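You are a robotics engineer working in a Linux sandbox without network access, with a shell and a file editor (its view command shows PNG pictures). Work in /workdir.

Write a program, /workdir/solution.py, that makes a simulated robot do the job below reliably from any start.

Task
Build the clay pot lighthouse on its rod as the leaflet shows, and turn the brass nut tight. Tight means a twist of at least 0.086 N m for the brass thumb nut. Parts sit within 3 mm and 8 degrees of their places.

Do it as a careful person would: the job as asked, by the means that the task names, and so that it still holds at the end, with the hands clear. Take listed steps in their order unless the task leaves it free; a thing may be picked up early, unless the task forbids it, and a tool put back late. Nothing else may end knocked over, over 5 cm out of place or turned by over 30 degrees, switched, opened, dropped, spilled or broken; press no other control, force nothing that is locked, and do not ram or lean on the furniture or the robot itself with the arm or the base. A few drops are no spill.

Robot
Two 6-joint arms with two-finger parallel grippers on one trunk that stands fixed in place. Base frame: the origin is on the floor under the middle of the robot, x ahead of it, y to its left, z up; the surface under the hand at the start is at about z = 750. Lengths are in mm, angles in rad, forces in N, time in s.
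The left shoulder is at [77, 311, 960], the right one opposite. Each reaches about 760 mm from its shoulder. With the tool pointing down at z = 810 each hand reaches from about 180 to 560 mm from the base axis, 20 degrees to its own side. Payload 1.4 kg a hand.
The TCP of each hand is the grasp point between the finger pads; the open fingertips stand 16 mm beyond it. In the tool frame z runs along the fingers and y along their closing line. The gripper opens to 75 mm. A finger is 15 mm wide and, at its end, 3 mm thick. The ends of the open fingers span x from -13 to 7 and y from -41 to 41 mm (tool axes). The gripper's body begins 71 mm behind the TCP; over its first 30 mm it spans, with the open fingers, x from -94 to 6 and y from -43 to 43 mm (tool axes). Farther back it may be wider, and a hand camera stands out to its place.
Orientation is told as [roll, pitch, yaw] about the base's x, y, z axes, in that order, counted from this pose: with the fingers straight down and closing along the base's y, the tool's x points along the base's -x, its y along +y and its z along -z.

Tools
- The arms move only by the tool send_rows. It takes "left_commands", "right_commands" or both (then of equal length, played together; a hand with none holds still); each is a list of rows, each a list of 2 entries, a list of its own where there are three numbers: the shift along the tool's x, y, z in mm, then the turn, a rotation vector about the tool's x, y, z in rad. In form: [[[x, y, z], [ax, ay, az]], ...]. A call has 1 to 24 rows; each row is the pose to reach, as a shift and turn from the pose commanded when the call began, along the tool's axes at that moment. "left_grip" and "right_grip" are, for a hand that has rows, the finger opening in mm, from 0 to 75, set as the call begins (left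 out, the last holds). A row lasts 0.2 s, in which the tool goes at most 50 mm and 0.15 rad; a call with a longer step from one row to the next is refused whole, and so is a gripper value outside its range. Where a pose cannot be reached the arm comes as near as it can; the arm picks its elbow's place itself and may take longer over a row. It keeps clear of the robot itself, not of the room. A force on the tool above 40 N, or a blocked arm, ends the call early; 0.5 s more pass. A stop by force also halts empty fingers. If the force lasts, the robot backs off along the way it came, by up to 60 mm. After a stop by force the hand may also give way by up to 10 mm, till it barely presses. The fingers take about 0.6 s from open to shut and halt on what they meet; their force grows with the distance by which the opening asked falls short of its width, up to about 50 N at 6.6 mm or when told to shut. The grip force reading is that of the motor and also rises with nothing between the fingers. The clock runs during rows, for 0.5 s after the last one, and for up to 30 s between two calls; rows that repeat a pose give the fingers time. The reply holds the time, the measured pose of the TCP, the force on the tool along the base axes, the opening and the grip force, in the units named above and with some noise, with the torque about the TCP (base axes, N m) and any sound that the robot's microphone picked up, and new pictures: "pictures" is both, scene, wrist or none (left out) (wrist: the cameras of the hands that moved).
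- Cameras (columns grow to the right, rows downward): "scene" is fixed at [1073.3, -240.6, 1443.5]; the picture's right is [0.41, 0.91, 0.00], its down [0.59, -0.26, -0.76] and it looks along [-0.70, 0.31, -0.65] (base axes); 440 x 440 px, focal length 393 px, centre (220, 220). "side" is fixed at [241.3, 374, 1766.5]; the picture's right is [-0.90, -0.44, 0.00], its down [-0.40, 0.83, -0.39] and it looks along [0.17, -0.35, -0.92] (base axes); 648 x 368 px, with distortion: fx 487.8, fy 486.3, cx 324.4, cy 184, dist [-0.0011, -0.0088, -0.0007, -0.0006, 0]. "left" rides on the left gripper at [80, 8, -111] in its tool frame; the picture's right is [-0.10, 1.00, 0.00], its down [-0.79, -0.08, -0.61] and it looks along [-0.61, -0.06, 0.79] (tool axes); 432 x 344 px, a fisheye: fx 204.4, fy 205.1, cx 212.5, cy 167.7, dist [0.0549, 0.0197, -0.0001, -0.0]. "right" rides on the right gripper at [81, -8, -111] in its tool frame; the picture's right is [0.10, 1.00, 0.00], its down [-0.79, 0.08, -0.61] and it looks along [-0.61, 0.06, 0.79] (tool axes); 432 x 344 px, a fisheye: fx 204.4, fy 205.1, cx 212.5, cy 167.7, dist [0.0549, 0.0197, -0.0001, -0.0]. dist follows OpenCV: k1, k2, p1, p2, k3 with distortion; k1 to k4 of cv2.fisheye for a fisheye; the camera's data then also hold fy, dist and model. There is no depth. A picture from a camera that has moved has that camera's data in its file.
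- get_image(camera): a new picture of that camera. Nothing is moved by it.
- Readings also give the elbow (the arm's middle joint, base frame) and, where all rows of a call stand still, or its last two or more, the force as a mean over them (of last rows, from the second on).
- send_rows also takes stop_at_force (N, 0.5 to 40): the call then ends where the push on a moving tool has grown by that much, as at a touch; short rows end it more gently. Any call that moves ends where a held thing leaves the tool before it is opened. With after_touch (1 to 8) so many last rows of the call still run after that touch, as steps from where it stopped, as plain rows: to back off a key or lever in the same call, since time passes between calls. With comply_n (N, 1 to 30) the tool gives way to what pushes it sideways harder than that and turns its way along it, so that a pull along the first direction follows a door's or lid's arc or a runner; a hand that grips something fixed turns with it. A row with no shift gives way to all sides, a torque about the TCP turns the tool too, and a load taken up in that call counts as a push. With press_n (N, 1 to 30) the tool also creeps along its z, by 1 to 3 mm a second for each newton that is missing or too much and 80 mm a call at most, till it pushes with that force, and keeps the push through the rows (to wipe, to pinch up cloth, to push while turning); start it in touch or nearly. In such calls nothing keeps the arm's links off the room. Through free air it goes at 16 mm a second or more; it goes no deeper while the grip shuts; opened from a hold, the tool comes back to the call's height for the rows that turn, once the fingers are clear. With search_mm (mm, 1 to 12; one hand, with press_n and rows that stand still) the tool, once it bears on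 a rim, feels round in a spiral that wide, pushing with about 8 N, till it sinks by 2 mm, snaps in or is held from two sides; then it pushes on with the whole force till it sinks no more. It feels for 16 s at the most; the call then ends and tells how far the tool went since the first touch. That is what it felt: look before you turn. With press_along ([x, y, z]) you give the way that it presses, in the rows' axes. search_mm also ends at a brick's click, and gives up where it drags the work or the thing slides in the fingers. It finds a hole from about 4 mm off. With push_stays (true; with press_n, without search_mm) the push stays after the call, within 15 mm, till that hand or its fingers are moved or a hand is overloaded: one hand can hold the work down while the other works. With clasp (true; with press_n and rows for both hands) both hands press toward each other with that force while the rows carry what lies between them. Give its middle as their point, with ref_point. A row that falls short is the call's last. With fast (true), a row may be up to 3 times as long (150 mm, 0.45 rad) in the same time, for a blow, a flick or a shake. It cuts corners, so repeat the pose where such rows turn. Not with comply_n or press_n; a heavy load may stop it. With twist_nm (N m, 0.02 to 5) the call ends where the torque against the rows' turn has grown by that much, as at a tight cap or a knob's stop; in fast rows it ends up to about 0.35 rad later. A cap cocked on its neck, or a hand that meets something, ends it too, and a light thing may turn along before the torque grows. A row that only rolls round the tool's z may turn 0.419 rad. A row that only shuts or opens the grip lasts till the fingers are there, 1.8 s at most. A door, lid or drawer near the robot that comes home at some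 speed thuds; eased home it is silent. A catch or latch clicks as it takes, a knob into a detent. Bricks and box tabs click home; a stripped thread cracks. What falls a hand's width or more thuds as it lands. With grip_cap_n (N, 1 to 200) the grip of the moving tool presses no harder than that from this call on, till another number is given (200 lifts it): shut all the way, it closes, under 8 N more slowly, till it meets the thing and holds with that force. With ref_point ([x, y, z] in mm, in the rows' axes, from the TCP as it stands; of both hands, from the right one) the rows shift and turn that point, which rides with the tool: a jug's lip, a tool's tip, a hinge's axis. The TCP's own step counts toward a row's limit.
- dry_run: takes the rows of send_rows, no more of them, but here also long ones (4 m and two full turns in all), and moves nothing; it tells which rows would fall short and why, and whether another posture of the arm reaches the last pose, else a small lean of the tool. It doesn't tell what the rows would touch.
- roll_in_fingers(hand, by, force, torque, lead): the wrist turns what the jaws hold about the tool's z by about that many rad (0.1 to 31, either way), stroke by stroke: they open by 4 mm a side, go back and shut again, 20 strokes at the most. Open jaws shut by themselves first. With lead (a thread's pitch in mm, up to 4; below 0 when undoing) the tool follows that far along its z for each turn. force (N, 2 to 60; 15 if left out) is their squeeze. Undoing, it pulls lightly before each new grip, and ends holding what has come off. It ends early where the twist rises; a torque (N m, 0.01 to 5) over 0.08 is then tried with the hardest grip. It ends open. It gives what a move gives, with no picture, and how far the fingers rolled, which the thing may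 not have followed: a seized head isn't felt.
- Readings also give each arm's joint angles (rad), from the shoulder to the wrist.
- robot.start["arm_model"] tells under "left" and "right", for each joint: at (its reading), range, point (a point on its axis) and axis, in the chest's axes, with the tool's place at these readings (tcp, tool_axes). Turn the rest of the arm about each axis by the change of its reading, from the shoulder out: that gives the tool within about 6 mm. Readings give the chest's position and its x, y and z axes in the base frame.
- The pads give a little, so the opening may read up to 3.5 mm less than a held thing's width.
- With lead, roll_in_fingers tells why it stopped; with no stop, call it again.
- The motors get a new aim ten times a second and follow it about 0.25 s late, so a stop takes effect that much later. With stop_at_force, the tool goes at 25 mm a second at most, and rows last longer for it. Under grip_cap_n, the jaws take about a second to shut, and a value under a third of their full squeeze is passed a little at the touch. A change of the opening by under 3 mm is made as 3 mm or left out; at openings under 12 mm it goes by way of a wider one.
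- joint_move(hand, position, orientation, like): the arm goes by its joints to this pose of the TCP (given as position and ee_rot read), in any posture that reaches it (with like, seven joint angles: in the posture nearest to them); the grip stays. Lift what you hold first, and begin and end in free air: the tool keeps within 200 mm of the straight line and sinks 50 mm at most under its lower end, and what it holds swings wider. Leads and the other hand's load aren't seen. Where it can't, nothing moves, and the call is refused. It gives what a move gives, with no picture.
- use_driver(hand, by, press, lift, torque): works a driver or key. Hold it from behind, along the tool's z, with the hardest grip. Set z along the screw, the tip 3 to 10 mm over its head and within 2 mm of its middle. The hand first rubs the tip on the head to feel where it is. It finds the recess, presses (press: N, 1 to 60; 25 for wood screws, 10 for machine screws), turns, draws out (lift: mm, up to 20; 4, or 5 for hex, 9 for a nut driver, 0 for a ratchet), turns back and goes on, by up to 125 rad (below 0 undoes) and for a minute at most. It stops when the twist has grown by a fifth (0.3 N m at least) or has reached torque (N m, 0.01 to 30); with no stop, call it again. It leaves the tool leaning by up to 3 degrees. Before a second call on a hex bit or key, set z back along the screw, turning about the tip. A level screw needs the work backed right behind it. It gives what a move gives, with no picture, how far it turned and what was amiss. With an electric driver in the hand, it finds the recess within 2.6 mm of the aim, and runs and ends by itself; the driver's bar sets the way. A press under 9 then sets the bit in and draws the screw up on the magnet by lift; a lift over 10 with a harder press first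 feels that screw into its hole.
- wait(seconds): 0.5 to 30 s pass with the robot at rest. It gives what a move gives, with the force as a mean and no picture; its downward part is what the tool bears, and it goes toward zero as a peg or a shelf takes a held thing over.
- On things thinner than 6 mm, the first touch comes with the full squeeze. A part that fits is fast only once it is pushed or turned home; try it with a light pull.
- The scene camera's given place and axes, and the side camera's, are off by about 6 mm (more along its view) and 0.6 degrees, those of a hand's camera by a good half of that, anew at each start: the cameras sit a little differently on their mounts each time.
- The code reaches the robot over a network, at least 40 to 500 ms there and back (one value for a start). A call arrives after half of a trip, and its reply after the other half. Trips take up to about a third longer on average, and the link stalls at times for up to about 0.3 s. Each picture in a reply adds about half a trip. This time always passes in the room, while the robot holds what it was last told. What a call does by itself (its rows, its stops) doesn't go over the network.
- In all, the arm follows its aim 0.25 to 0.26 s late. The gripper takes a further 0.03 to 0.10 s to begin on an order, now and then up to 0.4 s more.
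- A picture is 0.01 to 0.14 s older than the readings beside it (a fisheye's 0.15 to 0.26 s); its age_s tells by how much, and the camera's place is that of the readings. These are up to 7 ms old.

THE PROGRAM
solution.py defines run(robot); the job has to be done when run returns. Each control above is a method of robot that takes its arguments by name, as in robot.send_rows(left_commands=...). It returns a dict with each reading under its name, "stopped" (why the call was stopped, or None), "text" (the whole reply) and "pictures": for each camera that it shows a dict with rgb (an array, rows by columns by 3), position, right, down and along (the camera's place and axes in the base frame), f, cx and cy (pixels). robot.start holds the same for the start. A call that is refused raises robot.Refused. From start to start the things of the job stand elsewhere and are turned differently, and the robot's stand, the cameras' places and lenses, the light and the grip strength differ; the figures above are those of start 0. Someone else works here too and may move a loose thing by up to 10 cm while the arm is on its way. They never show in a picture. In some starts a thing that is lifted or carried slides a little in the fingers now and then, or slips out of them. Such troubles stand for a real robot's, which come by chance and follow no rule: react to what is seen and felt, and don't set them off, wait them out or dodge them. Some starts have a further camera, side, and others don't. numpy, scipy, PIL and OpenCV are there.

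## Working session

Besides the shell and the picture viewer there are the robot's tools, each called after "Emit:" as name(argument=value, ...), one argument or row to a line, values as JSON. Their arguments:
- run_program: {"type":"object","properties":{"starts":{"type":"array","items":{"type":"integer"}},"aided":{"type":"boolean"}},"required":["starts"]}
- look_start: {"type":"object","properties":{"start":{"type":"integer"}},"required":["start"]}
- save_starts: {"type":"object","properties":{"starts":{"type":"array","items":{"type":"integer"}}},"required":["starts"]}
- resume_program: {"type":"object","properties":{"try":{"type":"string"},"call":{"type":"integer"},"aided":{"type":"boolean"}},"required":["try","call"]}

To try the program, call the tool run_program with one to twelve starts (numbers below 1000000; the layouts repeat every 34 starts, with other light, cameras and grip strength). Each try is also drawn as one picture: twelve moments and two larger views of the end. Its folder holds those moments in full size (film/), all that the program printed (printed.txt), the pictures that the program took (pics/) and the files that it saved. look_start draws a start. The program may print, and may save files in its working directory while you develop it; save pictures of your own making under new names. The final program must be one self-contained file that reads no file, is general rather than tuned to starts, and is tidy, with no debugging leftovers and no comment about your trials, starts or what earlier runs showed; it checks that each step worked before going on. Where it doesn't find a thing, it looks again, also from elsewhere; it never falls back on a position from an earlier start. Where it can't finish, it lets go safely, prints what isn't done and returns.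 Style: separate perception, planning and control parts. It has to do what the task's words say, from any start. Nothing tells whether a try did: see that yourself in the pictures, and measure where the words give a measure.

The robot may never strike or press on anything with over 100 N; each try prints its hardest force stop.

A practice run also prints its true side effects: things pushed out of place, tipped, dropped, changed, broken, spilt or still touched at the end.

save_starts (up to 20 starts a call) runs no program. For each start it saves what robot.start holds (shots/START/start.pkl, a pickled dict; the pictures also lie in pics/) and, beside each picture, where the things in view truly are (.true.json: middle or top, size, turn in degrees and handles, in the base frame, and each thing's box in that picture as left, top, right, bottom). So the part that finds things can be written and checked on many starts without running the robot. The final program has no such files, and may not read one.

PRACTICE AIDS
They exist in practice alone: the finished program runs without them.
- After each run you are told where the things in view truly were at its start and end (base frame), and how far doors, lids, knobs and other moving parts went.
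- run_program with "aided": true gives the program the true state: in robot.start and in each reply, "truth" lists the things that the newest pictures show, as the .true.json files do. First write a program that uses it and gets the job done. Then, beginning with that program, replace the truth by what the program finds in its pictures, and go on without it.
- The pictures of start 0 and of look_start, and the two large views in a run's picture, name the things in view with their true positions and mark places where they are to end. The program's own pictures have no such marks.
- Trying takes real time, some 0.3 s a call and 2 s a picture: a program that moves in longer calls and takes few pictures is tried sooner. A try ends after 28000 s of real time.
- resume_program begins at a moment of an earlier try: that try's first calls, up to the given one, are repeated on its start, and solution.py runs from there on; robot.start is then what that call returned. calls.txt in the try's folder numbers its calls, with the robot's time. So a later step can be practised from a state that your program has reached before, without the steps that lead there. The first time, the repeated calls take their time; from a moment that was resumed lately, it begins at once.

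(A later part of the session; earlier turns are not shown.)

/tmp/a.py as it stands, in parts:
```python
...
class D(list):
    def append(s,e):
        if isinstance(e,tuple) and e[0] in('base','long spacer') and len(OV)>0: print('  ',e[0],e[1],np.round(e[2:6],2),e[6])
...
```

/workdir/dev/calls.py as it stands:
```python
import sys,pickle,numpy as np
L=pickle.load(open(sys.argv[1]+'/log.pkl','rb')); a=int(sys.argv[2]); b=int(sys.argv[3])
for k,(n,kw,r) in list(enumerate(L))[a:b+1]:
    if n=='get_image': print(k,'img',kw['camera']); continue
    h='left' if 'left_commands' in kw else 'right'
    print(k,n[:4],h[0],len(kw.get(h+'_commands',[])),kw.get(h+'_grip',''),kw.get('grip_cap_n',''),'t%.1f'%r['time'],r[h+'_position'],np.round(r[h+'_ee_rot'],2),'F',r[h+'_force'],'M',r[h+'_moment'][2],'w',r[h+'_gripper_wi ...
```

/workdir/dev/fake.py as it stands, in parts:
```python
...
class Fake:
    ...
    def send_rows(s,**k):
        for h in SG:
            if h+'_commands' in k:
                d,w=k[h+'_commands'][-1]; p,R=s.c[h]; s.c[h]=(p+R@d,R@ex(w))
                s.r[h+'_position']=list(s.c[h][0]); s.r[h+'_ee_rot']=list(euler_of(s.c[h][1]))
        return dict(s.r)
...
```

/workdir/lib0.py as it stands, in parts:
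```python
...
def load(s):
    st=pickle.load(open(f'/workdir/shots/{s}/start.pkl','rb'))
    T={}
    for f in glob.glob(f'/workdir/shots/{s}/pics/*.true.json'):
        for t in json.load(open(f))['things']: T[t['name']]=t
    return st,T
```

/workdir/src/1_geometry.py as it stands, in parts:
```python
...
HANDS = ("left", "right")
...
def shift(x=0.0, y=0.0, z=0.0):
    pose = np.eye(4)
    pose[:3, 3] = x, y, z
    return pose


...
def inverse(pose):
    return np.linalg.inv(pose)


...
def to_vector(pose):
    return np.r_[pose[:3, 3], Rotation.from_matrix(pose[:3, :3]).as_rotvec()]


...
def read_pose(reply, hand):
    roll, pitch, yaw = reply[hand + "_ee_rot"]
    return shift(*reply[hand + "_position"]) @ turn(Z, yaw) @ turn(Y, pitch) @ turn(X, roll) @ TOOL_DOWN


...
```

```bash
cd /workdir; cat runs/024_start10/trace.txt | cut -c1-190 | sed 's/\[\[.[a-z ]*., .*//' 
```

```text
28/32 fingers left 0.99 [ 0.  -1.4 -3.7]
28/32 fingers right 0.99 [ 3.2  2.8 -0.8]
28/32 grasp large pot left lean 60 cost 0.2 tight False relay False at [514. 326. 801.]
31/51 confirm large pot merit 1.14 near 1.09 axis [ 0. -0.  1.] was [0. 0. 1.] off [-0.1  0.   0.1]
33/53 at grasp [ 1.7 -0.6 -3.4] True
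36/57 width 51.9 error [-1.3 -0.2 -0.7]
38/60 TROUBLE the left arm stopped: stopped in row 1 (left hand): the held thing left the tool; the commanded pose is now the measured one
47/76 search ['large pot'] found {'large pot': [[-0.0, -0.0, 1.0], [509.3, 326.5, 759.2]]}
47/76 grasp large pot left lean 60 cost 0.2 tight False relay False at [509. 326. 801.]
50/80 confirm large pot merit 1.09 near 1.04 axis [-0.   -0.01  1.  ] was [-0.   -0.01  1.  ] off [-0.1 -0.4  0.1]
52/82 at grasp [ 1.7  0.2 -1.8] True
55/87 width 50.7 error [-1.9  0.1 -1.7]
60/94 over rod [ 2.2 -1.8  7.5] hold [ 0.36 -0.01  0.39  0.   -0.   -0.  ] 
63/97 align [ 1.  -0.4  3.2] sd [0.74 0.45 0.41] 
66/101 past 13.7 [0.1, -0.4, 0.5]
68/101 seen past [ 0.8 -1.3 14.1]
69/105 lowered [ 0.9  0.4 -1.2] short 1.5 [2.6, -0.2, 0.0]
73/107 seat [-0.4 -0.   1. ] [-0.2  0. ] 
73/107 grasp long spacer right lean 56 cost 1.1 tight False relay False at [ 446. -166.  792.]
76/111 confirm long spacer merit 0.97 near 0.86 axis [-0.  0.  1.] was [-0.01  0.01  1.  ] off [ 0.5  0.2 -0.1]
78/113 at grasp [ 0.8 -0.1 -2.7] True
80/117 width 18.3 error [-1.7 -1.  -1.6]
86/129 over rod [1.1 0.1 2. ] hold [-0.68  0.   -0.23  0.01  0.04  0.  ] 
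89/131 align [-1.1  1.9  1.6] sd [0.56 0.57 0.42] 
92/132 align [-0.1  0.4  1.3] sd [0.53 0.54 0.4 ] 
93/134 past 7.6 [2.8, 0.5, 0.4]
95/134 seen past [ 0.1 -0.3  7.2]
96/138 lowered [  0.4   0.2 -13.5] short 13.5 [0.0, -0.4, 0.0]
100/140 seat [0.6 0.9 2.7] [-0.4  0.4] 
100/140 grasp medium pot right lean 60 cost 0.2 tight False relay False at [ 524. -323.  795.]
103/144 confirm medium pot merit 1.03 near 0.91 axis [-0.  0.  1.] was [-0.    0.01  1.  ] off [ 0.   0.3 -0.5]
105/147 at grasp [ 0.3  1.7 -2.6] True
109/152 width 44.1 error [-0.1 -0.1  0.7]
112/160 TROUBLE the right arm stopped: stopped in row 6 (right hand): the held thing left the tool; the commanded pose is now the measured one
122/178 search ['medium pot'] found {'medium pot': [[-0.0, -0.0, 1.0], [516.4, -224.6, 759.2]]}
122/178 grasp medium pot right lean 56 cost 1.0 tight False relay False at [ 513. -225.  795.]
125/183 confirm medium pot merit 1.09 near 0.96 axis [-0. -0.  1.] was [-0. -0.  1.] off [-0.3 -0.   0. ]
127/185 at grasp [ 3.1  0.9 -2.8] True
129/189 width 42.9 error [-2.7 -0.4 -1.7]
134/197 over rod [1.8 3.8 2.6] hold [ 1.92 -0.07  1.15  0.   -0.02 -0.  ] 
139/201 align [-0.2 -0.3 -0.3] sd [0.6  0.48 0.38] 
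140/203 past 14.6 [0.4, -0.1, -0.4]
142/203 seen past [ 1.8  0.4 13.8]
143/206 lowered [ 1.4 -0.1 -0.4] short 1.5 [-0.9, -0.4, 0.6]
147/208 seat [-0.4  0.1  1.2] [-0.1 -0. ] 
147/208 grasp short spacer left lean 44 cost 0.0 tight False relay False at [388. -90. 784.]
151/214 confirm short spacer merit 1.13 near 1.17 axis [0. 0. 1.] was [0.   0.01 1.  ] off [ 0.4 -0.8 -0.3]
153/217 at grasp [ 0.9 -1.5 -3.7] True
156/222 width 18.0 error [-2.   1.7 -1.3]
161/229 over rod [ 2.5 -1.   1.1] hold [-0.19 -0.12  0.05 -0.02 -0.05  0.  ] 
169/234 align [ 0.6 -0.2  1.4] sd [0.83 0.58 0.45] 
173/239 past 9.6 [2.9, -2.5, 0.5]
175/239 seen past [ 1.4  0.9 10.8]
176/242 lowered [ 0.4  1.5 -2.9] short 1.5 [-0.4, -0.3, 0.9]
181/245 seat [-0.7 -1.   0.2] [0.5 0.6] 
181/245 grasp small pot right lean 48 cost 0.2 tight False relay False at [347. 298. 788.]
185/254 confirm small pot merit 1.01 near 0.75 axis [0. 0. 1.] was [0.   0.01 1.  ] off [0.4 0.8 0.2]
187/257 at grasp [ 4.8 -0.3 -5.8] True
191/263 TROUBLE the right arm stopped: stopped in row 1 (right hand): the held thing left the tool; the commanded pose is now the measured one
191/263 grasp small pot right lean 48 cost 0.2 tight False relay False at [347. 298. 787.]
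194/264 confirm small pot merit 0.95 near 0.80 axis [-0.  0.  1.] was [0.   0.01 1.  ] off [-1.4 -1.1  0.2]
196/267 at grasp [-1.  -0.6 -6.2] True
198/271 width 32.7 error [-1.8 -0.4 -0.4]
203/279 over rod [-0.1  3.  -0.4] hold [ 1.92  0.02 -0.46  0.01 -0.02 -0.  ] 
207/282 align [ 2.7  4.5 -3.7] sd [0.61 0.55 0.42] 
212/285 align [ 0.6  1.9 -1.6] sd [0.59 0.52 0.38] 
217/288 align [-0.1  0.3 -0.5] sd [0.57 0.51 0.36] 
218/290 past 13.4 [0.0, 0.0, -0.1]
220/290 seen past [ 1.6  0.1 12.8]
221/292 lowered [-0.1 -0.7 -1.6] short 1.5 [-0.1, -0.4, 0.4]
225/295 seat [0.7 0.4 0.9] [0.4 0.7] 
225/295 grasp railed gallery right lean 36 cost 0.7 tight False relay False at [ 426. -322.  776.]
228/298 confirm railed gallery merit 0.97 near 0.93 axis [0. 0. 1.] was [ 0.01 -0.01  1.  ] off [  6.2 -10.2   2.3]
228/298 grasp railed gallery right lean 36 cost 0.1 tight False relay False at [ 433. -332.  778.]
231/301 confirm railed gallery merit 0.96 near 0.89 axis [-0.  0.  1.] was [ 0. -0.  1.] off [-0.2 -0.3 -0.4]
233/304 at grasp [-1.5  0.  -3.7] True
236/308 width 51.3 error [-0.2 -0.1  0.9]
240/313 over rod [-0.   2.5 -1.9] hold [-1.16 -0.12 -1.45  0.   -0.   -0.  ] 
246/317 align [ 0.2  0.  -1.3] sd [0.43 0.47 0.35] 
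247/319 past 12.5 [2.7, 0.3, 1.1]
249/319 seen past [-0.5 -0.8 12.6]
250/322 lowered [-0.2  0.1 -2.7] short 1.5 [1.3, 0.2, 0.6]
255/325 seat [ 0.4 -0.7  2.1] [ 0.4 -0.1] 
255/325 grasp lantern left lean 40 cost 0.0 tight False relay False at [435. 303. 787.]
258/328 confirm lantern merit 0.81 near 0.00 axis [0. 0. 1.] was [ 0.   -0.01  1.  ] off [ 0.1  0.1 -0.9]
260/328 search ['lantern'] found {'lantern': [[0.0, 0.0, 1.0], [342.5, 305.8, 759.0]]}
260/328 grasp lantern left lean 36 cost 0.2 tight False relay False at [343. 306. 787.]
263/332 confirm lantern merit 1.21 near 1.17 axis [-0.  0.  1.] was [-0.  0.  1.] off [ 0.   0.2 -0.3]
265/334 at grasp [ 1.9 -0.1 -1.6] True
268/338 width 25.2 error [-0.4  0.1 -0.1]
274/348 over rod [-1.8 -2.4  1.3] hold [-1.03  0.14  0.11  0.    0.03  0.  ] 
279/352 align [ 0.6 -0.6  0.3] sd [0.43 0.51 0.44] 
281/355 past 13.7 [1.2, -0.2, 0.4]
283/355 seen past [ 0.1 -0.1 14.4]
284/356 lowered [-0.6  0.8 -0.4] short 1.5 [-1.1, 1.1, -0.5]
288/364 seat [0.8 0.3 3.8] [1.6 0.2] 
288/364 grasp lantern roof right lean 36 cost 0.0 tight False relay False at [300.  64. 779.]
291/367 confirm lantern roof merit 1.21 near 1.22 axis [0. 0. 1.] was [ 0. -0.  1.] off [ 0.9  0.8 -1.1]
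293/369 at grasp [-0.5 -0.1 -1.7] True
297/375 width 40.8 error [ 0.2 -0.3  0.5]
307/386 search ['base'] found {'base': [[0.0, 0.0, 1.0], [494.8, -34.0, 759.1]]}
310/389 over rod [-0.1  1.4 -0.4] hold [ 0.49  0.14  0.06  0.01 -0.   -0.  ] [['lante'], ['base', 'brass', 'lante']]
315/392 align [ 0.5  0.1 -0.9] sd [0.94 0.74 0.58] 
316/394 past 12.1 [-0.3, -0.6, -0.2]
318/394 seen past [ 0.9 -0.5 11.3]
319/396 lowered [-0.5  0.2 -4.3] short 1.5 [-0.9, 0.3, -0.3]
324/399 seat [ 0.8 -0.6  1.5] [-0.8 -0.4] 
324/399 grasp brass thumb nut right lean 36 cost 0.0 tight False relay False at [ 366. -309.  780.]
327/402 confirm brass thumb nut merit 0.84 near 0.85 axis [0. 0. 1.] was [ 0.   -0.02  1.  ] off [ 2.7  0.1 -2.1]
329/404 at grasp [ 0.3  1.  -2. ] True
331/408 width 21.9 error [-0.2 -0.7  0.3]
335/413 over rod [-0.5 -1.6  1.4] hold [-2.88  0.1  -0.35  0.   -0.02 -0.  ] [['brass'], ['base', 'brass']]
338/415 align [ 0.1 -0.   1. ] sd [0.81 0.74 0.5 ] 
339/417 nut down [-1.   0.  -2.1] first turn 44.0
340/419 nut turned [-1.6 -0.5 -2.1]
344/421 seat [ 0.6 -1.3  7.3] [ 1.2 -0.4] 
344/421 sweep right [ 83. -22.]
351/429 regrip [-1.  -0.2 -0.9] nut [  0.5  -1.  212.5] 
356/440 regrip [-0.5 -0.1 -5. ] nut [  0.6  -1.  212.3] 
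362/452 regrip [-1.  -0.4 -2.4] nut [  0.6  -0.9 212.2] 
368/464 regrip [-0.8 -1.9 -3.6] nut [  0.5  -0.8 211.9] 
376/478 regrip [ 0.4 -1.3 -1.5] nut [  0.4  -0.7 211.7] 
382/490 regrip [-0.4  0.9 -0.7] nut [  0.4  -0.5 211.4] 
387/501 regrip [ 0.2 -1.3 -2.6] nut [  0.4  -0.5 211. ] 
393/514 regrip [-1.5  1.7 -3.1] nut [  0.5  -0.3 210.8] 
400/526 regrip [-1.   0.3 -6.2] nut [  0.5  -0.2 210.6] 
408/540 regrip [-0.5  1.  -4. ] nut [  0.5   0.  210.3] 
417/555 regrip [ 0.1 -0.4 -3.4] nut [  0.6  -0.1 209.8] 
423/567 regrip [-0.6  0.4 -3.1] nut [  0.6  -0.  209.6] 
429/579 regrip [-1.2 -0.8 -4. ] nut [  0.7  -0.  209.2] 
435/591 regrip [ 0.1  0.  -1.6] nut [  0.9  -0.1 208.6] 
440/602 regrip [-1.2  1.2 -2.9] nut [  0.9  -0.1 208.5] 
447/615 regrip [ 0.  -0.8 -3.6] nut [  1.1  -0.2 208.3] 
453/627 regrip [-1.2  0.1 -0.9] nut [  1.1  -0.  208.1] 
459/639 regrip [-0.4 -0.3 -2.5] nut [  1.1  -0.  207.8] 
466/652 regrip [-0.2  0.2 -4.9] nut [  1.1   0.1 207.8] 
473/665 regrip [ 0.1  0.1 -0.4] nut [  1.1   0.1 207.4] 
478/676 regrip [-0.6 -0.3 -1.7] nut [  1.1   0.1 207.1] 
487/697 free [[0.06, -0.03, 0.02, 0.06], [0.25, 0.13, 0.15, 0.15], [0.6, 0.7, -0.4, -0.4]]
490/701 regrip [-1.7  2.6 -0.8] nut [  1.1   0.1 207. ] 
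500/714 twist [[-0.02, 0.04, 0.05, 0.0], [0.2, -0.08, -0.07, 0.39], [12.5, 11.8, 12.2, 12.5]]
503/719 regrip [-0.5 -0.7 -3.5] nut [  1.2   0.1 206.7] 
511/730 twist [[-0.04, 0.19, 0.12, -0.05], [0.44, 0.29, 0.2, 0.34], [13.2, 14.2, 14.1, 12.7]]
514/735 regrip [ 0.1  0.2 -2.8] nut [  1.    0.2 206.5] 
522/747 twist [[0.23, 0.4, 0.36, 0.11], [1.66, 1.87, 1.91, 1.4], [13.6, 11.9, 12.7, 13.1]]
527/756 real 1603 cpu 56
```

View /workdir/runs/024_start10/film.png

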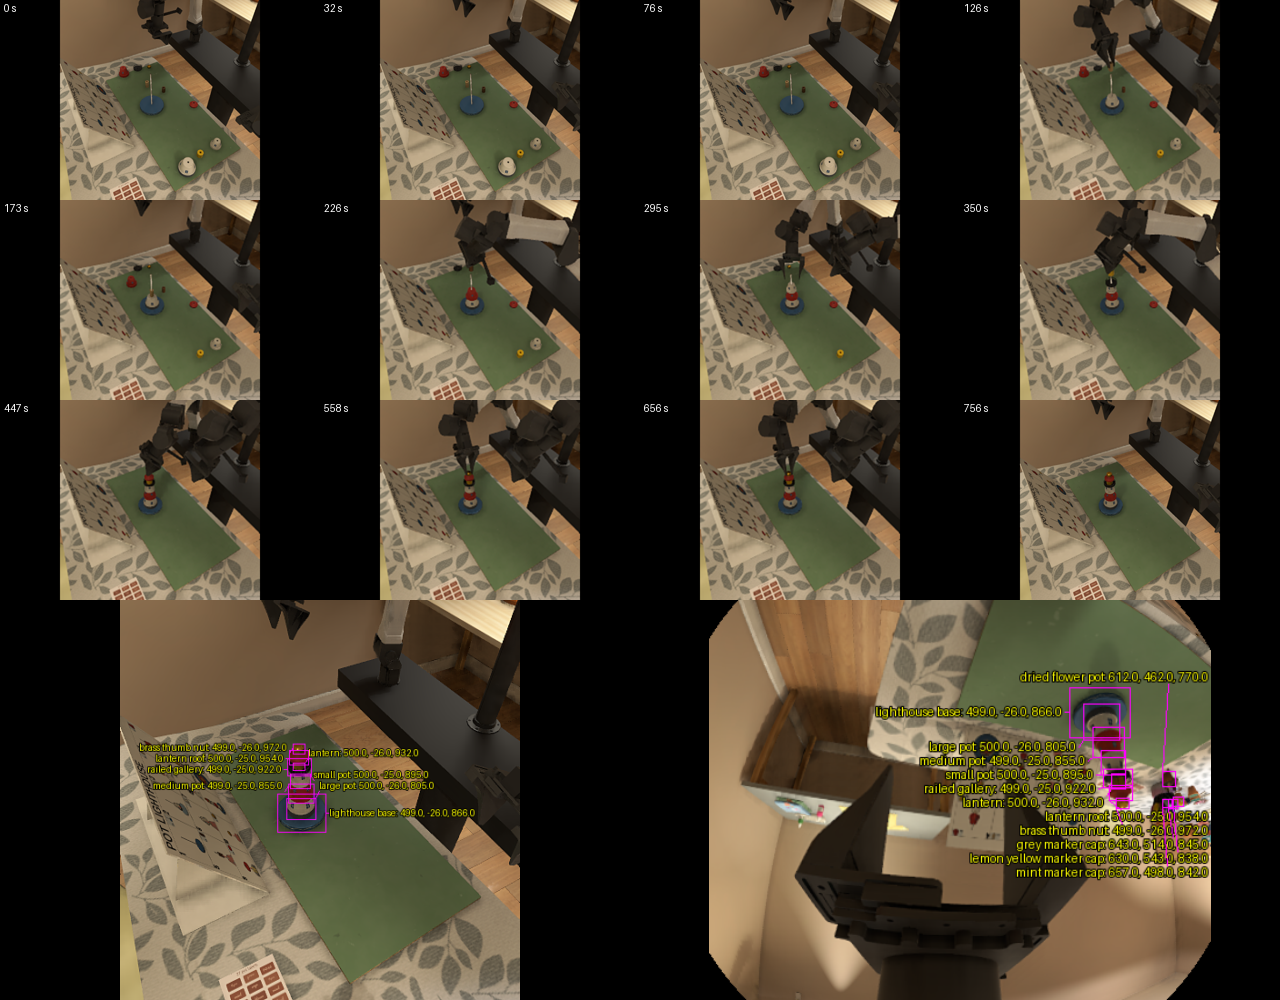

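```bash
cd /workdir && cat > dev/tr.sh <<'E'
#!/bin/sh
# brief trace
grep -v -E ' (fingers|confirm|at grasp|over rod|seen past|lowered|regrip|align|past) ' $1/trace.txt | sed 's/\[\[.[a-z ]*., .*//; s/; the commanded.*//; s/tight False relay False//; s/\[\[\(True\|False\).*\]\] //' | cut -c1-${2:-170}
E
for s in 1 3 25; do sh dev/tr.sh runs/024_start$s; echo; done
```

```text
28/36 grasp large pot left lean 60 cost 0.1  at [475. 300. 800.]
36/63 width 52.0 error [-1.7 -0.2 -0.9]
61/96 seat [-0.6 -0.4  0.6] [-0.4 -0.1] 
61/96 grasp long spacer right lean 56 cost 1.2  at [278. 152. 792.]
69/112 width 18.2 error [-0.9 -1.4 -1.6]
86/136 seat [-0.1 -0.3 -0.4] [-0.1  0.7] 
86/136 grasp medium pot right lean 60 cost 0.6  at [ 452. -331.  795.]
93/148 width 44.2 error [-2.1  0.6 -1. ]
115/172 seat [-0.1 -0.2  0.8] [-0.1 -0. ] 
115/172 grasp short spacer left lean 44 cost 1.0  at [ 203. -298.  784.]
120/185 short ["left hand out of reach, approached as far as the arm can: row 4 (row 4: the arm would meet the robot's body; short by 13.0 mm and 0.0 rad)"]
120/185 TROUBLE the left arm fell short
120/185 grasp short spacer left lean 44 cost 1.0  at [ 203. -298.  784.]
124/190 short ["left hand out of reach, approached as far as the arm can: row 2 (row 2: the arm would meet the robot's body; short by 5.0 mm and 0.0 rad)"]
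124/190 TROUBLE the left arm fell short
124/190 grasp short spacer left lean 44 cost 1.0  at [ 203. -298.  784.]
128/194 short ["left hand out of reach, approached as far as the arm can: row 2 (row 2: the arm would meet the robot's body; short by 8.0 mm and 0.0 rad)"]
128/194 TROUBLE the left arm fell short
128/194 grasp short spacer left lean 44 cost 1.0  at [ 203. -298.  784.]
132/198 short ["left hand out of reach, approached as far as the arm can: row 2 (row 2: the arm would meet the robot's body; short by 5.0 mm and 0.0 rad)"]
132/198 TROUBLE the left arm fell short
132/198 grasp short spacer left lean 44 cost 1.1  at [ 203. -298.  784.]
136/202 short ["left hand out of reach, approached as far as the arm can: row 3 (row 3: the arm would meet the robot's body; short by 9.0 mm and 0.0 rad)"]
136/202 TROUBLE the left arm fell short
136/202 grasp short spacer left lean 44 cost 1.1  at [ 202. -298.  784.]
140/206 short ["left hand out of reach, approached as far as the arm can: row 2 (row 2: the arm would meet the robot's body; short by 11.0 mm and 0.017 rad)"]
140/206 TROUBLE the left arm fell short
140/206 grasp short spacer left lean 44 cost 0.9  at [ 205. -300.  784.]
144/210 short ["left hand out of reach, approached as far as the arm can: row 2 (row 2: the arm would meet the robot's body; short by 3.0 mm and 0.0 rad)"]
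144/210 TROUBLE the left arm fell short
149/221 real 387 cpu 37

29/44 grasp large pot left lean 60 cost 0.3  at [593. 247. 801.]
38/69 width 51.8 error [-1.8  0.5 -0.4]
88/126 seat [-0.2  0.  -0.4] [-0.1 -0.1] 
88/126 grasp long spacer right lean 56 cost 1.1  at [465. 193. 793.]
97/143 width 18.2 error [-2.2 -1.7 -1.4]
124/175 seat [-0.2  0.  -0.6] [-0.   0.8] 
124/175 grasp medium pot left lean 56 cost 0.9  at [ 573. -186.  795.]
133/192 width 47.9 error [ 0.4 -0.4  5.9]
156/222 seat [-0.8 -0.1  0.4] [ 0.1 -0.4] 
156/222 grasp short spacer right lean 52 cost 1.2  at [ 485. -265.  783.]
163/235 width 18.2 error [-2.3 -0.8 -2.4]
194/273 seat [-0.7 -0.1  0. ] [1.  0.6] 
194/273 grasp small pot left lean 44 cost 0.5  at [332. 269. 789.]
201/284 width 36.5 error [0.1 0.6 0. ]
204/293 TROUBLE the left arm stopped: stopped in row 6 (left hand): the held thing left the tool
213/311 search ['small pot'] found {'small pot': [[0.7, -0.7, -0.3], [472.9, 331.7, 783.4]]}
221/329 search ['small pot'] found {'small pot': [[0.7, -0.7, -0.3], [473.3, 332.0, 783.6]]}
221/329 TROUBLE no hand can take the small pot where it is
229/347 search ['small pot'] found {'small pot': [[0.7, -0.7, -0.3], [473.3, 332.1, 783.3]]}
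229/347 TROUBLE no hand can take the small pot where it is
237/366 search ['small pot'] found {'small pot': [[0.7, -0.7, -0.3], [473.4, 332.5, 783.7]]}
237/366 TROUBLE no hand can take the small pot where it is
245/384 search ['small pot'] found {'small pot': [[0.7, -0.7, -0.3], [473.4, 332.8, 783.8]]}
245/384 TROUBLE no hand can take the small pot where it is
253/403 search ['small pot'] found {'small pot': [[0.7, -0.7, -0.3], [473.7, 333.1, 783.3]]}
253/403 TROUBLE no hand can take the small pot where it is
261/421 search ['small pot'] found {'small pot': [[0.7, -0.7, -0.3], [473.6, 333.4, 783.6]]}
261/421 TROUBLE no hand can take the small pot where it is
265/428 real 691 cpu 38

29/38 grasp large pot right lean 60 cost 0.1  at [260. 158. 801.]
36/62 width 52.0 error [-1.  -1.4 -1.3]
59/89 seat [-0.5  0.5  0.5] [0.6 0.4] 
59/89 grasp long spacer left lean 56 cost 1.1  at [363. 453. 792.]
71/104 width 18.4 error [-1.5 -0.4 -0.8]
97/138 seat [ 0.3 -0.5  0.8] [ 0.7 -1.1] 
97/138 grasp medium pot right lean 60 cost 0.1  at [ 410. -151.  795.]
107/152 width 45.6 error [1.  0.6 2. ]
144/190 seat [-0.4  0.5  0.9] [-0.2 -0.2] 
144/190 grasp short spacer right lean 44 cost 0.0  at [500.   7. 784.]
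152/201 width 18.4 error [-0.7 -0.4  1. ]
175/222 seat [0.3 0.5 0.3] [0.6 1.9] 
175/222 grasp small pot left lean 44 cost 0.0  at [505. 223. 788.]
185/236 TROUBLE the left arm stopped: stopped in row 1 (left hand): the held thing left the tool
185/236 grasp small pot left lean 44 cost 0.0  at [505. 223. 788.]
195/250 width 38.1 error [0.1 0.6 0.4]
216/277 seat [ 0.3 -0.1  0.8] [-0.2  0. ] 
216/277 grasp railed gallery left lean 36 cost 0.0  at [ 277. -151.  779.]
225/294 width 51.0 error [-0.8  2.8 -0.2]
244/317 seat [ 0.3 -0.   2.4] [-0.1 -0.2] 
244/317 grasp lantern left lean 40 cost 0.5  at [309. 398. 787.]
251/330 width 25.2 error [1.5 0.2 0.3]
273/356 seat [-0.4  0.2 -0.3] [-2.7  0.1] 
273/356 grasp lantern roof left lean 36 cost 0.1  at [344. 280. 779.]
278/361 search ['lantern roof'] found {'lantern roof': [[0.0, 0.0, 1.0], [344.0, 280.1, 759.1]]}
278/361 grasp lantern roof left lean 36 cost 0.3  at [344. 280. 778.]
283/365 search ['lantern roof'] found {'lantern roof': [[0.0, 0.0, 1.0], [344.1, 280.2, 759.1]]}
283/365 grasp lantern roof left lean 36 cost 0.3  at [344. 280. 778.]
291/377 width 40.8 error [-0.8 -0.1 -0. ]
299/382 search ['base'] found {'base': [[0.0, 0.0, 1.0], [424.3, 158.2, 759.1]]}
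315/397 seat [ 0.2 -1.1  1.9] [-0.2 -0.2] 
315/397 grasp brass thumb nut left lean 36 cost 1.6  at [231. 237. 780.]
322/407 width 22.1 error [1.7 0.4 0.2]
341/430 nut down [-1.1  0.7 -2. ] first turn 75.0
342/434 nut turned [ 2.   1.2 -1.6]
346/436 seat [-0.6 -0.7  7.5] [0.1 0.5] 
346/436 sweep left [ 42. -88.]
473/708 free [[0.01, 0.02, 0.02, 0.01], [-0.0, 0.14, 0.16, 0.2], [0.9, 0.5, -1.0, -1.0]]
485/726 twist [[0.09, 0.17, 0.13, 0.13], [0.63, 0.61, 1.24, 1.43], [12.7, 12.3, 13.8, 13.8]]
496/743 twist [[0.11, 0.0, 0.11, 0.11], [0.55, 0.64, 0.92, 0.62], [12.2, 13.1, 15.7, 13.6]]
507/759 twist [[0.07, 0.26, 0.24, 0.3], [0.71, 1.62, 2.28, 1.12], [14.1, 13.9, 12.8, 12.6]]
512/769 real 1616 cpu 50
```

```bash
cd /workdir && python3 dev/calls.py runs/024_start10 32 39 | cut -c1-200; echo;  python3 dev/calls.py runs/024_start10 108 113 | cut -c1-200; echo; python3 dev/calls.py runs/024_start10 186 199 | cut -c1-200; echo; python3 dev/calls.py runs/024_start3 199 205 | cut -c1-200; echo; python3 dev/calls.py runs/024_start25 182 186 | cut -c1-200; grep -o 'base \[.*\]$' runs/024_start25/trace.txt | tr '\n' ' '; echo; grep -o 'base \[.*\]$' runs/024_start1/trace.txt | tr '\n' ' '; python3 - <<'E'
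import pickle
L=pickle.load(open('/workdir/runs/024_start10/log.pkl','rb'))
print(L[38][2]['text'])
E
```

```text
32 send l 5   t53.0 [513.8, 330.4, 815.3] [ 0.14 -1.09 -0.39] F [-0.8, 0.6, 0.0] M -0.06 w 75.0 0.1  
33 img left
34 send l 1   t54.1 [514.5, 330.9, 813.1] [ 0.14 -1.09 -0.38] F [0.0, 0.9, 0.9] M -0.01 w 75.0 0.0  
35 send l 1   t54.9 [515.0, 330.3, 812.3] [ 0.15 -1.09 -0.39] F [-0.2, -0.4, 0.3] M -0.05 w 75.0 0.0  
36 send l 1 0 15 t57.3 [515.4, 330.1, 812.5] [ 0.14 -1.1  -0.38] F [0.7, 0.1, 0.1] M 0.0 w 51.9 15.7  
37 send l 4   t58.7 [513.5, 329.4, 854.7] [ 0.13 -1.09 -0.37] F [0.4, -0.1, 0.0] M -0.01 w 49.2 0.1  
38 send l 14   t59.9 [521.8, 324.7, 861.6] [ 0.15 -1.09 -0.41] F [-0.4, 0.5, 0.3] M -0.04 w 31.2 0.1 stopped in row 1 (left hand): the held thing left the tool; the commanded pose is now the measured 
39 send l 1 0  t60.7 [521.6, 326.4, 861.4] [ 0.15 -1.09 -0.4 ] F [-0.9, -0.8, -0.2] M 0.05 w 19.2 0.1  

108 send r 1   t149.3 [527.1, -318.3, 788.0] [ 0.17 -1.03  0.26] F [-0.1, 0.1, 0.7] M 0.01 w 72.3 0.1  
109 send r 1 0 15 t152.1 [526.4, -318.2, 787.0] [ 0.16 -1.03  0.25] F [0.3, -0.9, 0.0] M 0.0 w 44.1 10.4  
110 send r 4   t153.6 [525.0, -318.0, 829.3] [ 0.17 -1.02  0.25] F [-0.2, 0.5, -0.3] M -0.01 w 44.1 10.2  
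111 send l 14   t157.0 [364.2, 385.6, 1063.3] [ 0.08 -0.56 -0.23] F [1.6, -0.3, -0.3] M 0.01 w 74.7 0.2  
112 send r 12   t160.1 [532.7, -157.9, 965.5] [ 0.18 -1.04  0.64] F [2.8, 0.2, -0.5] M 0.0 w 15.3 0.1 stopped in row 6 (right hand): the held thing left the tool; the commanded pose is now the measure
113 send r 1 0  t160.9 [532.3, -158.6, 965.2] [ 0.19 -1.03  0.63] F [-0.6, -0.4, -0.9] M 0.01 w 0.9 0.1  

186 send r 5   t257.1 [351.9, 292.9, 789.5] [ 0.13 -0.79  0.94] F [-0.9, -0.5, 0.5] M 0.0 w 62.7 0.1  
187 img right
188 send r 1   t258.1 [354.3, 291.8, 784.3] [ 0.13 -0.79  0.94] F [-0.1, -0.4, 0.5] M -0.02 w 62.7 0.1  
189 send r 1   t258.9 [355.9, 293.9, 784.5] [ 0.13 -0.8   0.94] F [0.1, -0.6, 1.4] M -0.01 w 62.7 0.1  
190 send r 1   t259.8 [356.2, 292.9, 783.4] [ 0.13 -0.8   0.94] F [1.6, 3.8, -0.7] M -0.04 w 62.7 0.0  
191 send r 1 0 15 t262.7 [357.4, 294.0, 784.8] [ 0.13 -0.81  0.95] F [0.4, 0.3, 0.5] M -0.02 w 33.3 8.6 stopped in row 1 (right hand): the held thing left the tool; the commanded pose is now the measu
192 send r 3 64  t264.2 [347.8, 276.2, 835.0] [ 0.12 -0.79  0.94] F [1.2, 2.5, -0.1] M 0.01 w 64.2 0.1  
193 img scene
194 img right
195 send r 5   t267.0 [357.7, 292.5, 788.6] [ 0.12 -0.8   0.94] F [-1.6, -3.8, 0.6] M -0.03 w 64.2 0.0  
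196 img right
197 send r 1   t268.1 [355.5, 293.0, 784.0] [ 0.12 -0.79  0.94] F [2.3, 2.1, -0.6] M 0.0 w 64.2 0.0  
198 send r 1 0 15 t270.9 [356.9, 293.0, 783.5] [ 0.12 -0.8   0.94] F [0.3, 0.4, 0.3] M 0.03 w 32.7 16.7  
199 send r 4   t272.3 [356.0, 292.3, 826.6] [ 0.12 -0.79  0.94] F [-2.8, -4.1, -0.1] M 0.09 w 32.4 16.5  

199 img left
200 send l 1   t281.6 [327.9, 267.5, 790.9] [-0.   -0.79 -0.77] F [0.8, 1.3, 1.1] M -0.04 w 63.0 0.0  
201 send l 1 0 15 t284.5 [327.5, 267.8, 790.0] [-0.   -0.79 -0.76] F [-0.1, 0.2, -0.2] M 0.0 w 36.5 13.2  
202 send l 4   t286.1 [325.0, 268.7, 834.6] [-0.   -0.78 -0.76] F [0.4, -0.3, -0.3] M 0.02 w 36.5 13.4  
203 send r 15   t290.0 [354.4, -380.1, 1053.7] [-0.02 -0.47  0.22] F [1.2, 0.7, -0.9] M -0.05 w 46.3 0.0  
204 send l 15   t293.2 [466.1, 249.8, 972.8] [-0.01 -0.76 -0.7 ] F [0.0, 0.7, 0.4] M 0.01 w 0.0 11.9 stopped in row 6 (left hand): the held thing left the tool; the commanded pose is now the measured 
205 send l 1 0  t294.3 [466.0, 249.3, 972.9] [-0.01 -0.76 -0.71] F [0.5, 0.2, 0.3] M 0.03 w 0.0 28.5  

182 send l 1   t232.4 [506.9, 215.8, 800.9] [ 0.   -0.83 -0.15] F [1.3, 0.4, -0.6] M 0.03 w 64.3 0.0  
183 send l 1   t233.3 [506.6, 217.1, 800.1] [ 0.   -0.83 -0.15] F [0.9, -1.4, 0.0] M 0.03 w 64.3 0.2  
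184 send l 1   t234.2 [504.3, 217.0, 798.2] [ 0.   -0.82 -0.15] F [-0.9, 0.0, 0.3] M -0.03 w 64.3 0.0  
185 send l 1 0 15 t236.5 [504.3, 216.0, 799.1] [ 0.01 -0.83 -0.16] F [-1.0, -0.5, -0.5] M -0.01 w 38.1 12.4 stopped in row 1 (left hand): the held thing left the tool; the commanded pose is now the me
186 send l 11 64  t239.8 [490.4, 221.0, 853.0] [ 0.01 -0.82 -0.15] F [1.4, -0.3, -0.4] M -0.05 w 63.9 0.1  
base [385.5 153.4] base [386.  155.5] base [385.7 153.3] base [385.9 153.3] base [385.9 155.2] base [386.2 155.5] base [382.9 156.6] base [424.3 158.7] base [423.7 157.6] base [423.4 157.7] base [423.9 157.9] base [420.2 158.6] base [416.5 157.9] base [416.4 157.8] base [415.1 157.4] base [412.4 158.5] base [410.9 157.7] base [404.4 158.5] base [403.7 158.3] base [400.4 159.1] base [397.2 159.7] base [392.4 160.5] base [391.2 160.2] base [390.  162.2] base [387.4 163.8] base [386.  166.8] base [385.8 167. ] base [387.1 167.9] base [387.6 168.5] 
base [376.  -31.8] base [376.4 -34.8] base [376.7 -34.7] time: 59.9
left_position: [521.8, 324.7, 861.6]
left_ee_rot: [0.148, -1.093, -0.408]
left_force: [-0.4, 0.5, 0.3]
left_moment: [-0.05, 0.03, -0.04]
left_gripper_width: 31.2
left_finger_force: 0.1
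left_joint angles: [-0.154, 0.368, 0.0, 2.321, -0.611, 1.22, -0.265]
left_elbow: [172.9, 317.9, 1206.1]
right_position: [363.2, -381.1, 1063.6]
right_ee_rot: [-0.014, -0.544, 0.18]
right_force: [0.2, 1.0, 1.4]
right_moment: [0.01, 0.02, -0.03]
right_gripper_width: 75.0
right_finger_force: 0.0
right_joint angles: [-0.33, -0.103, 0.0, 1.627, 1.126, 1.326, -0.445]
right_elbow: [53.1, -298.0, 1222.8]
left joints allow a turn about the tool's z of: [1.745, -2.269]
chest position: [-0.2, 0.0, 959.9]
chest axes: [[1.0, 0.0, 0.0], [0.0, 1.0, 0.0], [0.0, 0.0, 1.0]]
stopped in row 1 (left hand): the held thing left the tool; the commanded pose is now the measured one
```

```bash
cd /workdir && (cat src/1_geometry.py; cat <<'E'

def run(robot):
    h='left'; P=read_pose(robot.start,h); aim=[P]
    def go(ds,**k):
        rows=[to_vector(inverse(aim[0])@shift(*d)@P).reshape(2,3).tolist() for d in ds]
        r=robot.send_rows(left_commands=rows,**k); aim[0]=read_pose(r,h) if r['stopped'] else shift(*ds[-1])@P
        return r
    def s(r): return '%.1f/%.0f/z%.0f%s'%(r['left_gripper_width'],r['left_finger_force'],r['left_position'][2]-P[2,3],'!' if r['stopped'] else '')
    for cap in (15,30,200,8,15,30,200):
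        out=[s(go([(0,0,0)],left_grip=0,grip_cap_n=cap))]
        out.append(s(go([(0,0,8),(0,0,16)])))
        out.append(s(go([(0,0,16)]*10)))
        for k in range(2):
            out.append(s(go([(0,-25,30),(0,-50,55),(0,-50,55),(0,-25,30),(0,0,16),(0,0,16)]*2)))
        out.append(s(go([(0,0,8),(0,0,0),(0,0,-2)])))
        go([(0,0,0)],left_grip=75)
        print(cap,*out)
E
) > solution.py
```

```text
(no output)
```

Emit:
resume_program(
  try="runs/024_start10",
  call=35,
)

```text
start 10: the program ran to its end; ended at 152 s after 49 calls; force stops 0; side effects: none; picture: runs/025_start10/film.png
truly, at the start (base frame, mm): lighthouse base middle [493.0, -25.0, 866.0], turned -172.0 degrees; large pot middle [517.0, 330.0, 789.0], turned 49.0 degrees; long spacer middle [453.0, -160.0, 779.0], turned 93.0 degrees; medium pot middle [528.0, -318.0, 784.0], turned 60.0 degrees; short spacer middle [392.0, -86.0, 775.0], turned 116.0 degrees; small pot middle [350.0, 302.0, 779.0], turned -148.0 degrees; railed gallery middle [437.0, -327.0, 767.0], turned 16.0 degrees; lantern middle [438.0, 307.0, 772.0], turned 4.0 degrees; lantern roof middle [304.0, 69.0, 768.0], turned -68.0 degrees; brass thumb nut middle [371.0, -304.0, 768.0], turned -25.0 degrees; statice sprig middle [591.0, 449.0, 793.0], turned 180.0 degrees; bunny tail middle [604.0, 473.0, 799.0], turned 180.0 degrees; green project board middle [451.0, 24.0, 754.0], turned -87.0 degrees; cotton boll middle [598.0, 487.0, 791.0], turned 180.0 degrees; straw flower middle [620.0, 454.0, 799.0], turned 180.0 degrees; dried flower pot middle [612.0, 462.0, 770.0], turned 180.0 degrees
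truly, at the end (base frame, mm): lighthouse base middle [493.0, -25.0, 866.0], turned -172.0 degrees; large pot middle [523.0, 259.0, 789.0], turned 85.0 degrees; long spacer middle [453.0, -160.0, 779.0], turned 93.0 degrees; medium pot middle [528.0, -318.0, 784.0], turned 60.0 degrees; short spacer middle [392.0, -86.0, 775.0], turned 116.0 degrees; small pot middle [350.0, 302.0, 779.0], turned -148.0 degrees; railed gallery middle [437.0, -327.0, 767.0], turned 16.0 degrees; lantern middle [438.0, 307.0, 772.0], turned 4.0 degrees; lantern roof middle [304.0, 69.0, 768.0], turned -68.0 degrees; brass thumb nut middle [371.0, -304.0, 768.0], turned -25.0 degrees; statice sprig middle [591.0, 449.0, 793.0], turned 180.0 degrees; straw flower middle [620.0, 454.0, 799.0], turned 180.0 degrees; dried flower pot middle [612.0, 462.0, 770.0], turned 180.0 degrees; cotton boll middle [598.0, 487.0, 791.0], turned 180.0 degrees; paper blossom middle [625.0, 491.0, 793.0], turned 180.0 degrees; mint marker cap middle [657.0, 498.0, 842.0], turned -126.0 degrees
15 51.9/16/z0 51.9/16/z8 51.9/16/z8 21.0/0/z33! 0.0/10/z31 0.0/10/z30
30 52.8/28/z-2 52.8/29/z5 52.8/28/z4 52.8/28/z8 52.8/28/z7 52.8/27/z-1
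200 52.8/59/z-2 52.8/59/z4 52.8/59/z4 52.8/58/z8 52.8/59/z6 52.8/57/z-2
8 54.3/8/z-3 54.3/8/z6 54.3/8/z6 54.3/9/z8 54.3/8/z9 54.0/8/z-3
15 53.7/14/z-3 53.7/14/z6 53.7/14/z6 53.7/14/z7 41.1/0/z29! 23.4/0/z28
30 15.9/29/z29 15.6/25/z31 15.3/25/z31 0.0/14/z54! 0.0/13/z18 0.0/14/z-0
200 0.0/30/z0 0.0/30/z14 0.0/30/z14 0.0/30/z17 0.0/30/z18 0.0/30/z-1
```

```bash
cd /workdir && (cat src/1_geometry.py; cat <<'E'

def run(robot):
    h=min(HANDS,key=lambda h:robot.start[h+'_position'][2]); P=read_pose(robot.start,h); aim=[P]; W=robot.start[h+'_gripper_width']
    def go(ds,grip=None,**k):
        rows=[to_vector(inverse(aim[0])@shift(*d)@P).reshape(2,3).tolist() for d in ds]
        if grip is not None: k[h+'_grip']=grip
        r=robot.send_rows(**{h+'_commands':rows},**k); aim[0]=read_pose(r,h) if r['stopped'] else shift(*ds[-1])@P
        return r
    def s(r): return '%.1f/%.0f%s'%(r[h+'_gripper_width'],r[h+'_finger_force'],'!' if r['stopped'] else '')
    for cap in (15,)*8:
        out=[s(go([(0,0,0)],0,grip_cap_n=cap))]
        out.append(s(go([(0,0,8),(0,0,16)])))
        for k in range(2):
            out.append(s(go([(0,-25,30),(0,-50,55),(0,-50,55),(0,-25,30),(0,0,16),(0,0,16)]*2)))
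        out.append(s(go([(0,0,8),(0,0,0),(0,0,-2)])))
        go([(0,0,0)],W)
        print(cap,*out)
        if '!' in ''.join(out[1:]): break
E
) > solution.py
```

```text
(no output)
```

Emit:
resume_program(
  try="runs/024_start25",
  call=35,
)

```text
start 25: the program crashed; ended at 71 s after 6 calls; force stops 0; side effects: tower pot big is still touched; picture: runs/026_start25/film.png
truly, at the start (base frame, mm): lighthouse base middle [388.0, 154.0, 866.0], turned -88.0 degrees; large pot middle [260.0, 157.0, 789.0], turned 133.0 degrees; long spacer middle [366.0, 453.0, 779.0], turned 84.0 degrees; medium pot middle [410.0, -152.0, 784.0], turned -11.0 degrees; short spacer middle [501.0, 6.0, 775.0], turned -105.0 degrees; small pot middle [506.0, 221.0, 779.0], turned 125.0 degrees; railed gallery middle [278.0, -151.0, 767.0], turned 97.0 degrees; lantern middle [310.0, 396.0, 772.0], turned -131.0 degrees; lantern roof middle [345.0, 279.0, 768.0], turned 16.0 degrees; brass thumb nut middle [232.0, 236.0, 768.0], turned -13.0 degrees; green project board middle [358.0, 153.0, 754.0], turned -88.0 degrees; statice sprig middle [491.0, 599.0, 793.0], turned 180.0 degrees; seed head middle [507.0, 596.0, 794.0], turned 180.0 degrees; small cotton boll middle [487.0, 609.0, 788.0], turned 180.0 degrees; straw flower middle [521.0, 604.0, 799.0], turned 180.0 degrees; bunny tail middle [504.0, 623.0, 799.0], turned 180.0 degrees
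truly, at the end (base frame, mm): lighthouse base middle [388.0, 154.0, 866.0], turned -88.0 degrees; large pot middle [261.0, 156.0, 789.0], turned 133.0 degrees; long spacer middle [366.0, 453.0, 779.0], turned 84.0 degrees; medium pot middle [410.0, -152.0, 784.0], turned -11.0 degrees; short spacer middle [501.0, 6.0, 775.0], turned -105.0 degrees; small pot middle [506.0, 221.0, 779.0], turned 125.0 degrees; railed gallery middle [278.0, -151.0, 767.0], turned 97.0 degrees; lantern middle [310.0, 396.0, 772.0], turned -131.0 degrees; lantern roof middle [345.0, 279.0, 768.0], turned 16.0 degrees; brass thumb nut middle [232.0, 236.0, 768.0], turned -13.0 degrees; green project board middle [358.0, 153.0, 754.0], turned -88.0 degrees; statice sprig middle [491.0, 599.0, 793.0], turned 180.0 degrees; seed head middle [507.0, 596.0, 794.0], turned 180.0 degrees; straw flower middle [521.0, 604.0, 799.0], turned 180.0 degrees; small cotton boll middle [487.0, 609.0, 788.0], turned 180.0 degrees; bunny tail middle [504.0, 623.0, 799.0], turned 180.0 degrees
Traceback (most recent call last):
  File "solution.py", line 208, in run
    go([(0,0,0)],W)
    ~~^^^^^^^^^^^^^
  File "solution.py", line 199, in go
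    r=robot.send_rows(**{h+'_commands':rows},**k); aim[0]=read_pose(r,h) if r['stopped'] else shift(*ds[-1])@P
Refused: 75.1 is not a number from 0 to 75
```

Emit:
resume_program(
  try="runs/024_start1",
  call=35,
)

```text
start 1: the program ran to its end; ended at 160 s after 48 calls; force stops 0; side effects: none; picture: runs/027_start1/film.png
truly, at the start (base frame, mm): lighthouse base middle [388.0, 32.0, 866.0], turned 82.0 degrees; large pot middle [472.0, 307.0, 789.0], turned 37.0 degrees; long spacer middle [277.0, 163.0, 779.0], turned -131.0 degrees; medium pot middle [450.0, -322.0, 784.0], turned 142.0 degrees; short spacer middle [201.0, -290.0, 775.0], turned -162.0 degrees; small pot middle [342.0, 189.0, 779.0], turned 124.0 degrees; railed gallery middle [266.0, -18.0, 767.0], turned -30.0 degrees; lantern middle [274.0, -147.0, 772.0], turned -117.0 degrees; lantern roof middle [363.0, -288.0, 768.0], turned 81.0 degrees; brass thumb nut middle [264.0, -84.0, 768.0], turned 71.0 degrees; green project board middle [363.0, -32.0, 754.0], turned -90.0 degrees; pot lighthouse leaflet middle [658.0, -118.0, 883.0], turned -92.0 degrees; statice sprig middle [491.0, 399.0, 793.0], turned 180.0 degrees
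truly, at the end (base frame, mm): lighthouse base middle [374.0, -26.0, 866.0], turned 82.0 degrees; large pot middle [472.0, 309.0, 789.0], turned 38.0 degrees; long spacer middle [277.0, 163.0, 779.0], turned -131.0 degrees; medium pot middle [450.0, -322.0, 784.0], turned 142.0 degrees; short spacer middle [201.0, -290.0, 775.0], turned -162.0 degrees; small pot middle [342.0, 189.0, 779.0], turned 124.0 degrees; railed gallery middle [266.0, -18.0, 767.0], turned -30.0 degrees; lantern middle [274.0, -147.0, 772.0], turned -117.0 degrees; lantern roof middle [363.0, -288.0, 768.0], turned 81.0 degrees; brass thumb nut middle [264.0, -84.0, 768.0], turned 71.0 degrees; statice sprig middle [491.0, 399.0, 793.0], turned 180.0 degrees; seed head middle [506.0, 396.0, 794.0], turned 180.0 degrees; small cotton boll middle [487.0, 409.0, 788.0], turned 180.0 degrees; straw flower middle [520.0, 404.0, 799.0], turned 180.0 degrees; dried flower pot middle [512.0, 412.0, 770.0], turned 180.0 degrees; bunny tail middle [504.0, 423.0, 799.0], turned 180.0 degrees
15 52.0/14 52.0/13 52.0/14 52.0/14 52.0/14
15 53.4/11 53.4/12 53.4/11 53.4/11 53.4/11
15 54.1/13 54.1/12 54.1/13 54.1/13 54.1/12
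15 53.9/12 53.9/12 53.8/12 53.8/12 53.8/12
15 53.4/12 53.4/13 53.4/12 53.4/12 53.4/12
15 53.8/12 53.8/12 53.8/12 53.8/12 53.8/12
15 53.0/9 53.0/10 53.0/10 53.0/10 53.0/9
15 54.6/13 54.6/13 54.6/13 54.6/13 54.6/13
```

```bash
cd /workdir && sed -i "s/W=robot.start\[h+'_gripper_width'\]/W=min(robot.start[h+'_gripper_width'],75)/" solution.py && python3 dev/calls.py runs/024_start10 78 81 | cut -c1-150
```

```text
78 img right
79 send r 1   t114.2 [453.7, -163.8, 782.5] [ 0.11 -0.93  0.16] F [0.0, -1.1, -0.4] M -0.03 w 45.9 0.1  
80 send r 1 0 15 t116.8 [455.0, -163.6, 783.1] [ 0.11 -0.94  0.17] F [-0.8, 0.1, 0.1] M 0.03 w 18.3 12.2  
81 send r 4   t118.2 [455.9, -163.6, 828.5] [ 0.11 -0.93  0.17] F [-0.3, 0.0, -0.3] M -0.02 w 18.3 12.0  
```

Emit:
resume_program(
  try="runs/024_start10",
  call=79,
)

```text
start 10: the program ran to its end; ended at 211 s after 48 calls; force stops 0; side effects: none; picture: runs/028_start10/film.png
truly, at the start (base frame, mm): lighthouse base middle [493.0, -25.0, 866.0], turned -172.0 degrees; large pot middle [517.0, 330.0, 789.0], turned 49.0 degrees; long spacer middle [453.0, -160.0, 779.0], turned 93.0 degrees; medium pot middle [528.0, -318.0, 784.0], turned 60.0 degrees; short spacer middle [392.0, -86.0, 775.0], turned 116.0 degrees; small pot middle [350.0, 302.0, 779.0], turned -148.0 degrees; railed gallery middle [437.0, -327.0, 767.0], turned 16.0 degrees; lantern middle [438.0, 307.0, 772.0], turned 4.0 degrees; lantern roof middle [304.0, 69.0, 768.0], turned -68.0 degrees; brass thumb nut middle [371.0, -304.0, 768.0], turned -25.0 degrees; statice sprig middle [591.0, 449.0, 793.0], turned 180.0 degrees; bunny tail middle [604.0, 473.0, 799.0], turned 180.0 degrees; green project board middle [451.0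, 24.0, 754.0], turned -87.0 degrees; cotton boll middle [598.0, 487.0, 791.0], turned 180.0 degrees; straw flower middle [620.0, 454.0, 799.0], turned 180.0 degrees; dried flower pot middle [612.0, 462.0, 770.0], turned 180.0 degrees
truly, at the end (base frame, mm): lighthouse base middle [493.0, -25.0, 866.0], turned -172.0 degrees; large pot middle [494.0, -25.0, 805.0], turned -30.0 degrees; long spacer middle [452.0, -161.0, 779.0], turned 93.0 degrees; medium pot middle [528.0, -318.0, 784.0], turned 60.0 degrees; short spacer middle [392.0, -86.0, 775.0], turned 116.0 degrees; small pot middle [350.0, 302.0, 779.0], turned -148.0 degrees; railed gallery middle [437.0, -327.0, 767.0], turned 16.0 degrees; lantern middle [438.0, 307.0, 772.0], turned 4.0 degrees; lantern roof middle [304.0, 69.0, 768.0], turned -68.0 degrees; brass thumb nut middle [371.0, -304.0, 768.0], turned -25.0 degrees; green project board middle [451.0, 24.0, 754.0], turned -87.0 degrees; pot lighthouse leaflet middle [758.0, -66.0, 883.0], turned -89.0 degrees
15 18.3/14 18.3/13 18.3/13 18.3/13 18.3/13
15 18.3/12 18.3/12 18.3/12 18.3/11 18.3/12
15 18.3/12 18.3/12 18.3/12 18.3/12 18.3/11
15 18.3/11 18.3/12 18.3/12 18.3/12 18.3/12
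15 18.3/12 18.3/11 18.3/12 18.3/11 18.3/11
15 18.3/12 18.3/12 18.3/11 18.3/12 18.3/11
15 18.3/16 18.3/16 18.3/16 18.3/16 18.3/17
15 18.0/16 18.0/17 18.0/16 18.0/17 18.0/17
```

```bash
cd /workdir && sed -i "s/for cap in (15,)\*8:/for cap in (200,)*10:/; s/out=\[s(go(\[(0,0,0)\],0,grip_cap_n=cap))\]/out=[s(go([(0,0,0)],0,grip_cap_n=15)),s(go([(0,0,0)],0,grip_cap_n=cap))]/; s/''.join(out\[1:\])/''.join(out[2:])/" solution.py && tail -14 solution.py
```

```text
        rows=[to_vector(inverse(aim[0])@shift(*d)@P).reshape(2,3).tolist() for d in ds]
        if grip is not None: k[h+'_grip']=grip
        r=robot.send_rows(**{h+'_commands':rows},**k); aim[0]=read_pose(r,h) if r['stopped'] else shift(*ds[-1])@P
        return r
    def s(r): return '%.1f/%.0f%s'%(r[h+'_gripper_width'],r[h+'_finger_force'],'!' if r['stopped'] else '')
    for cap in (200,)*10:
        out=[s(go([(0,0,0)],0,grip_cap_n=15)),s(go([(0,0,0)],0,grip_cap_n=cap))]
        out.append(s(go([(0,0,8),(0,0,16)])))
        for k in range(2):
            out.append(s(go([(0,-25,30),(0,-50,55),(0,-50,55),(0,-25,30),(0,0,16),(0,0,16)]*2)))
        out.append(s(go([(0,0,8),(0,0,0),(0,0,-2)])))
        go([(0,0,0)],W)
        print(cap,*out)
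        if '!' in ''.join(out[2:]): break
```

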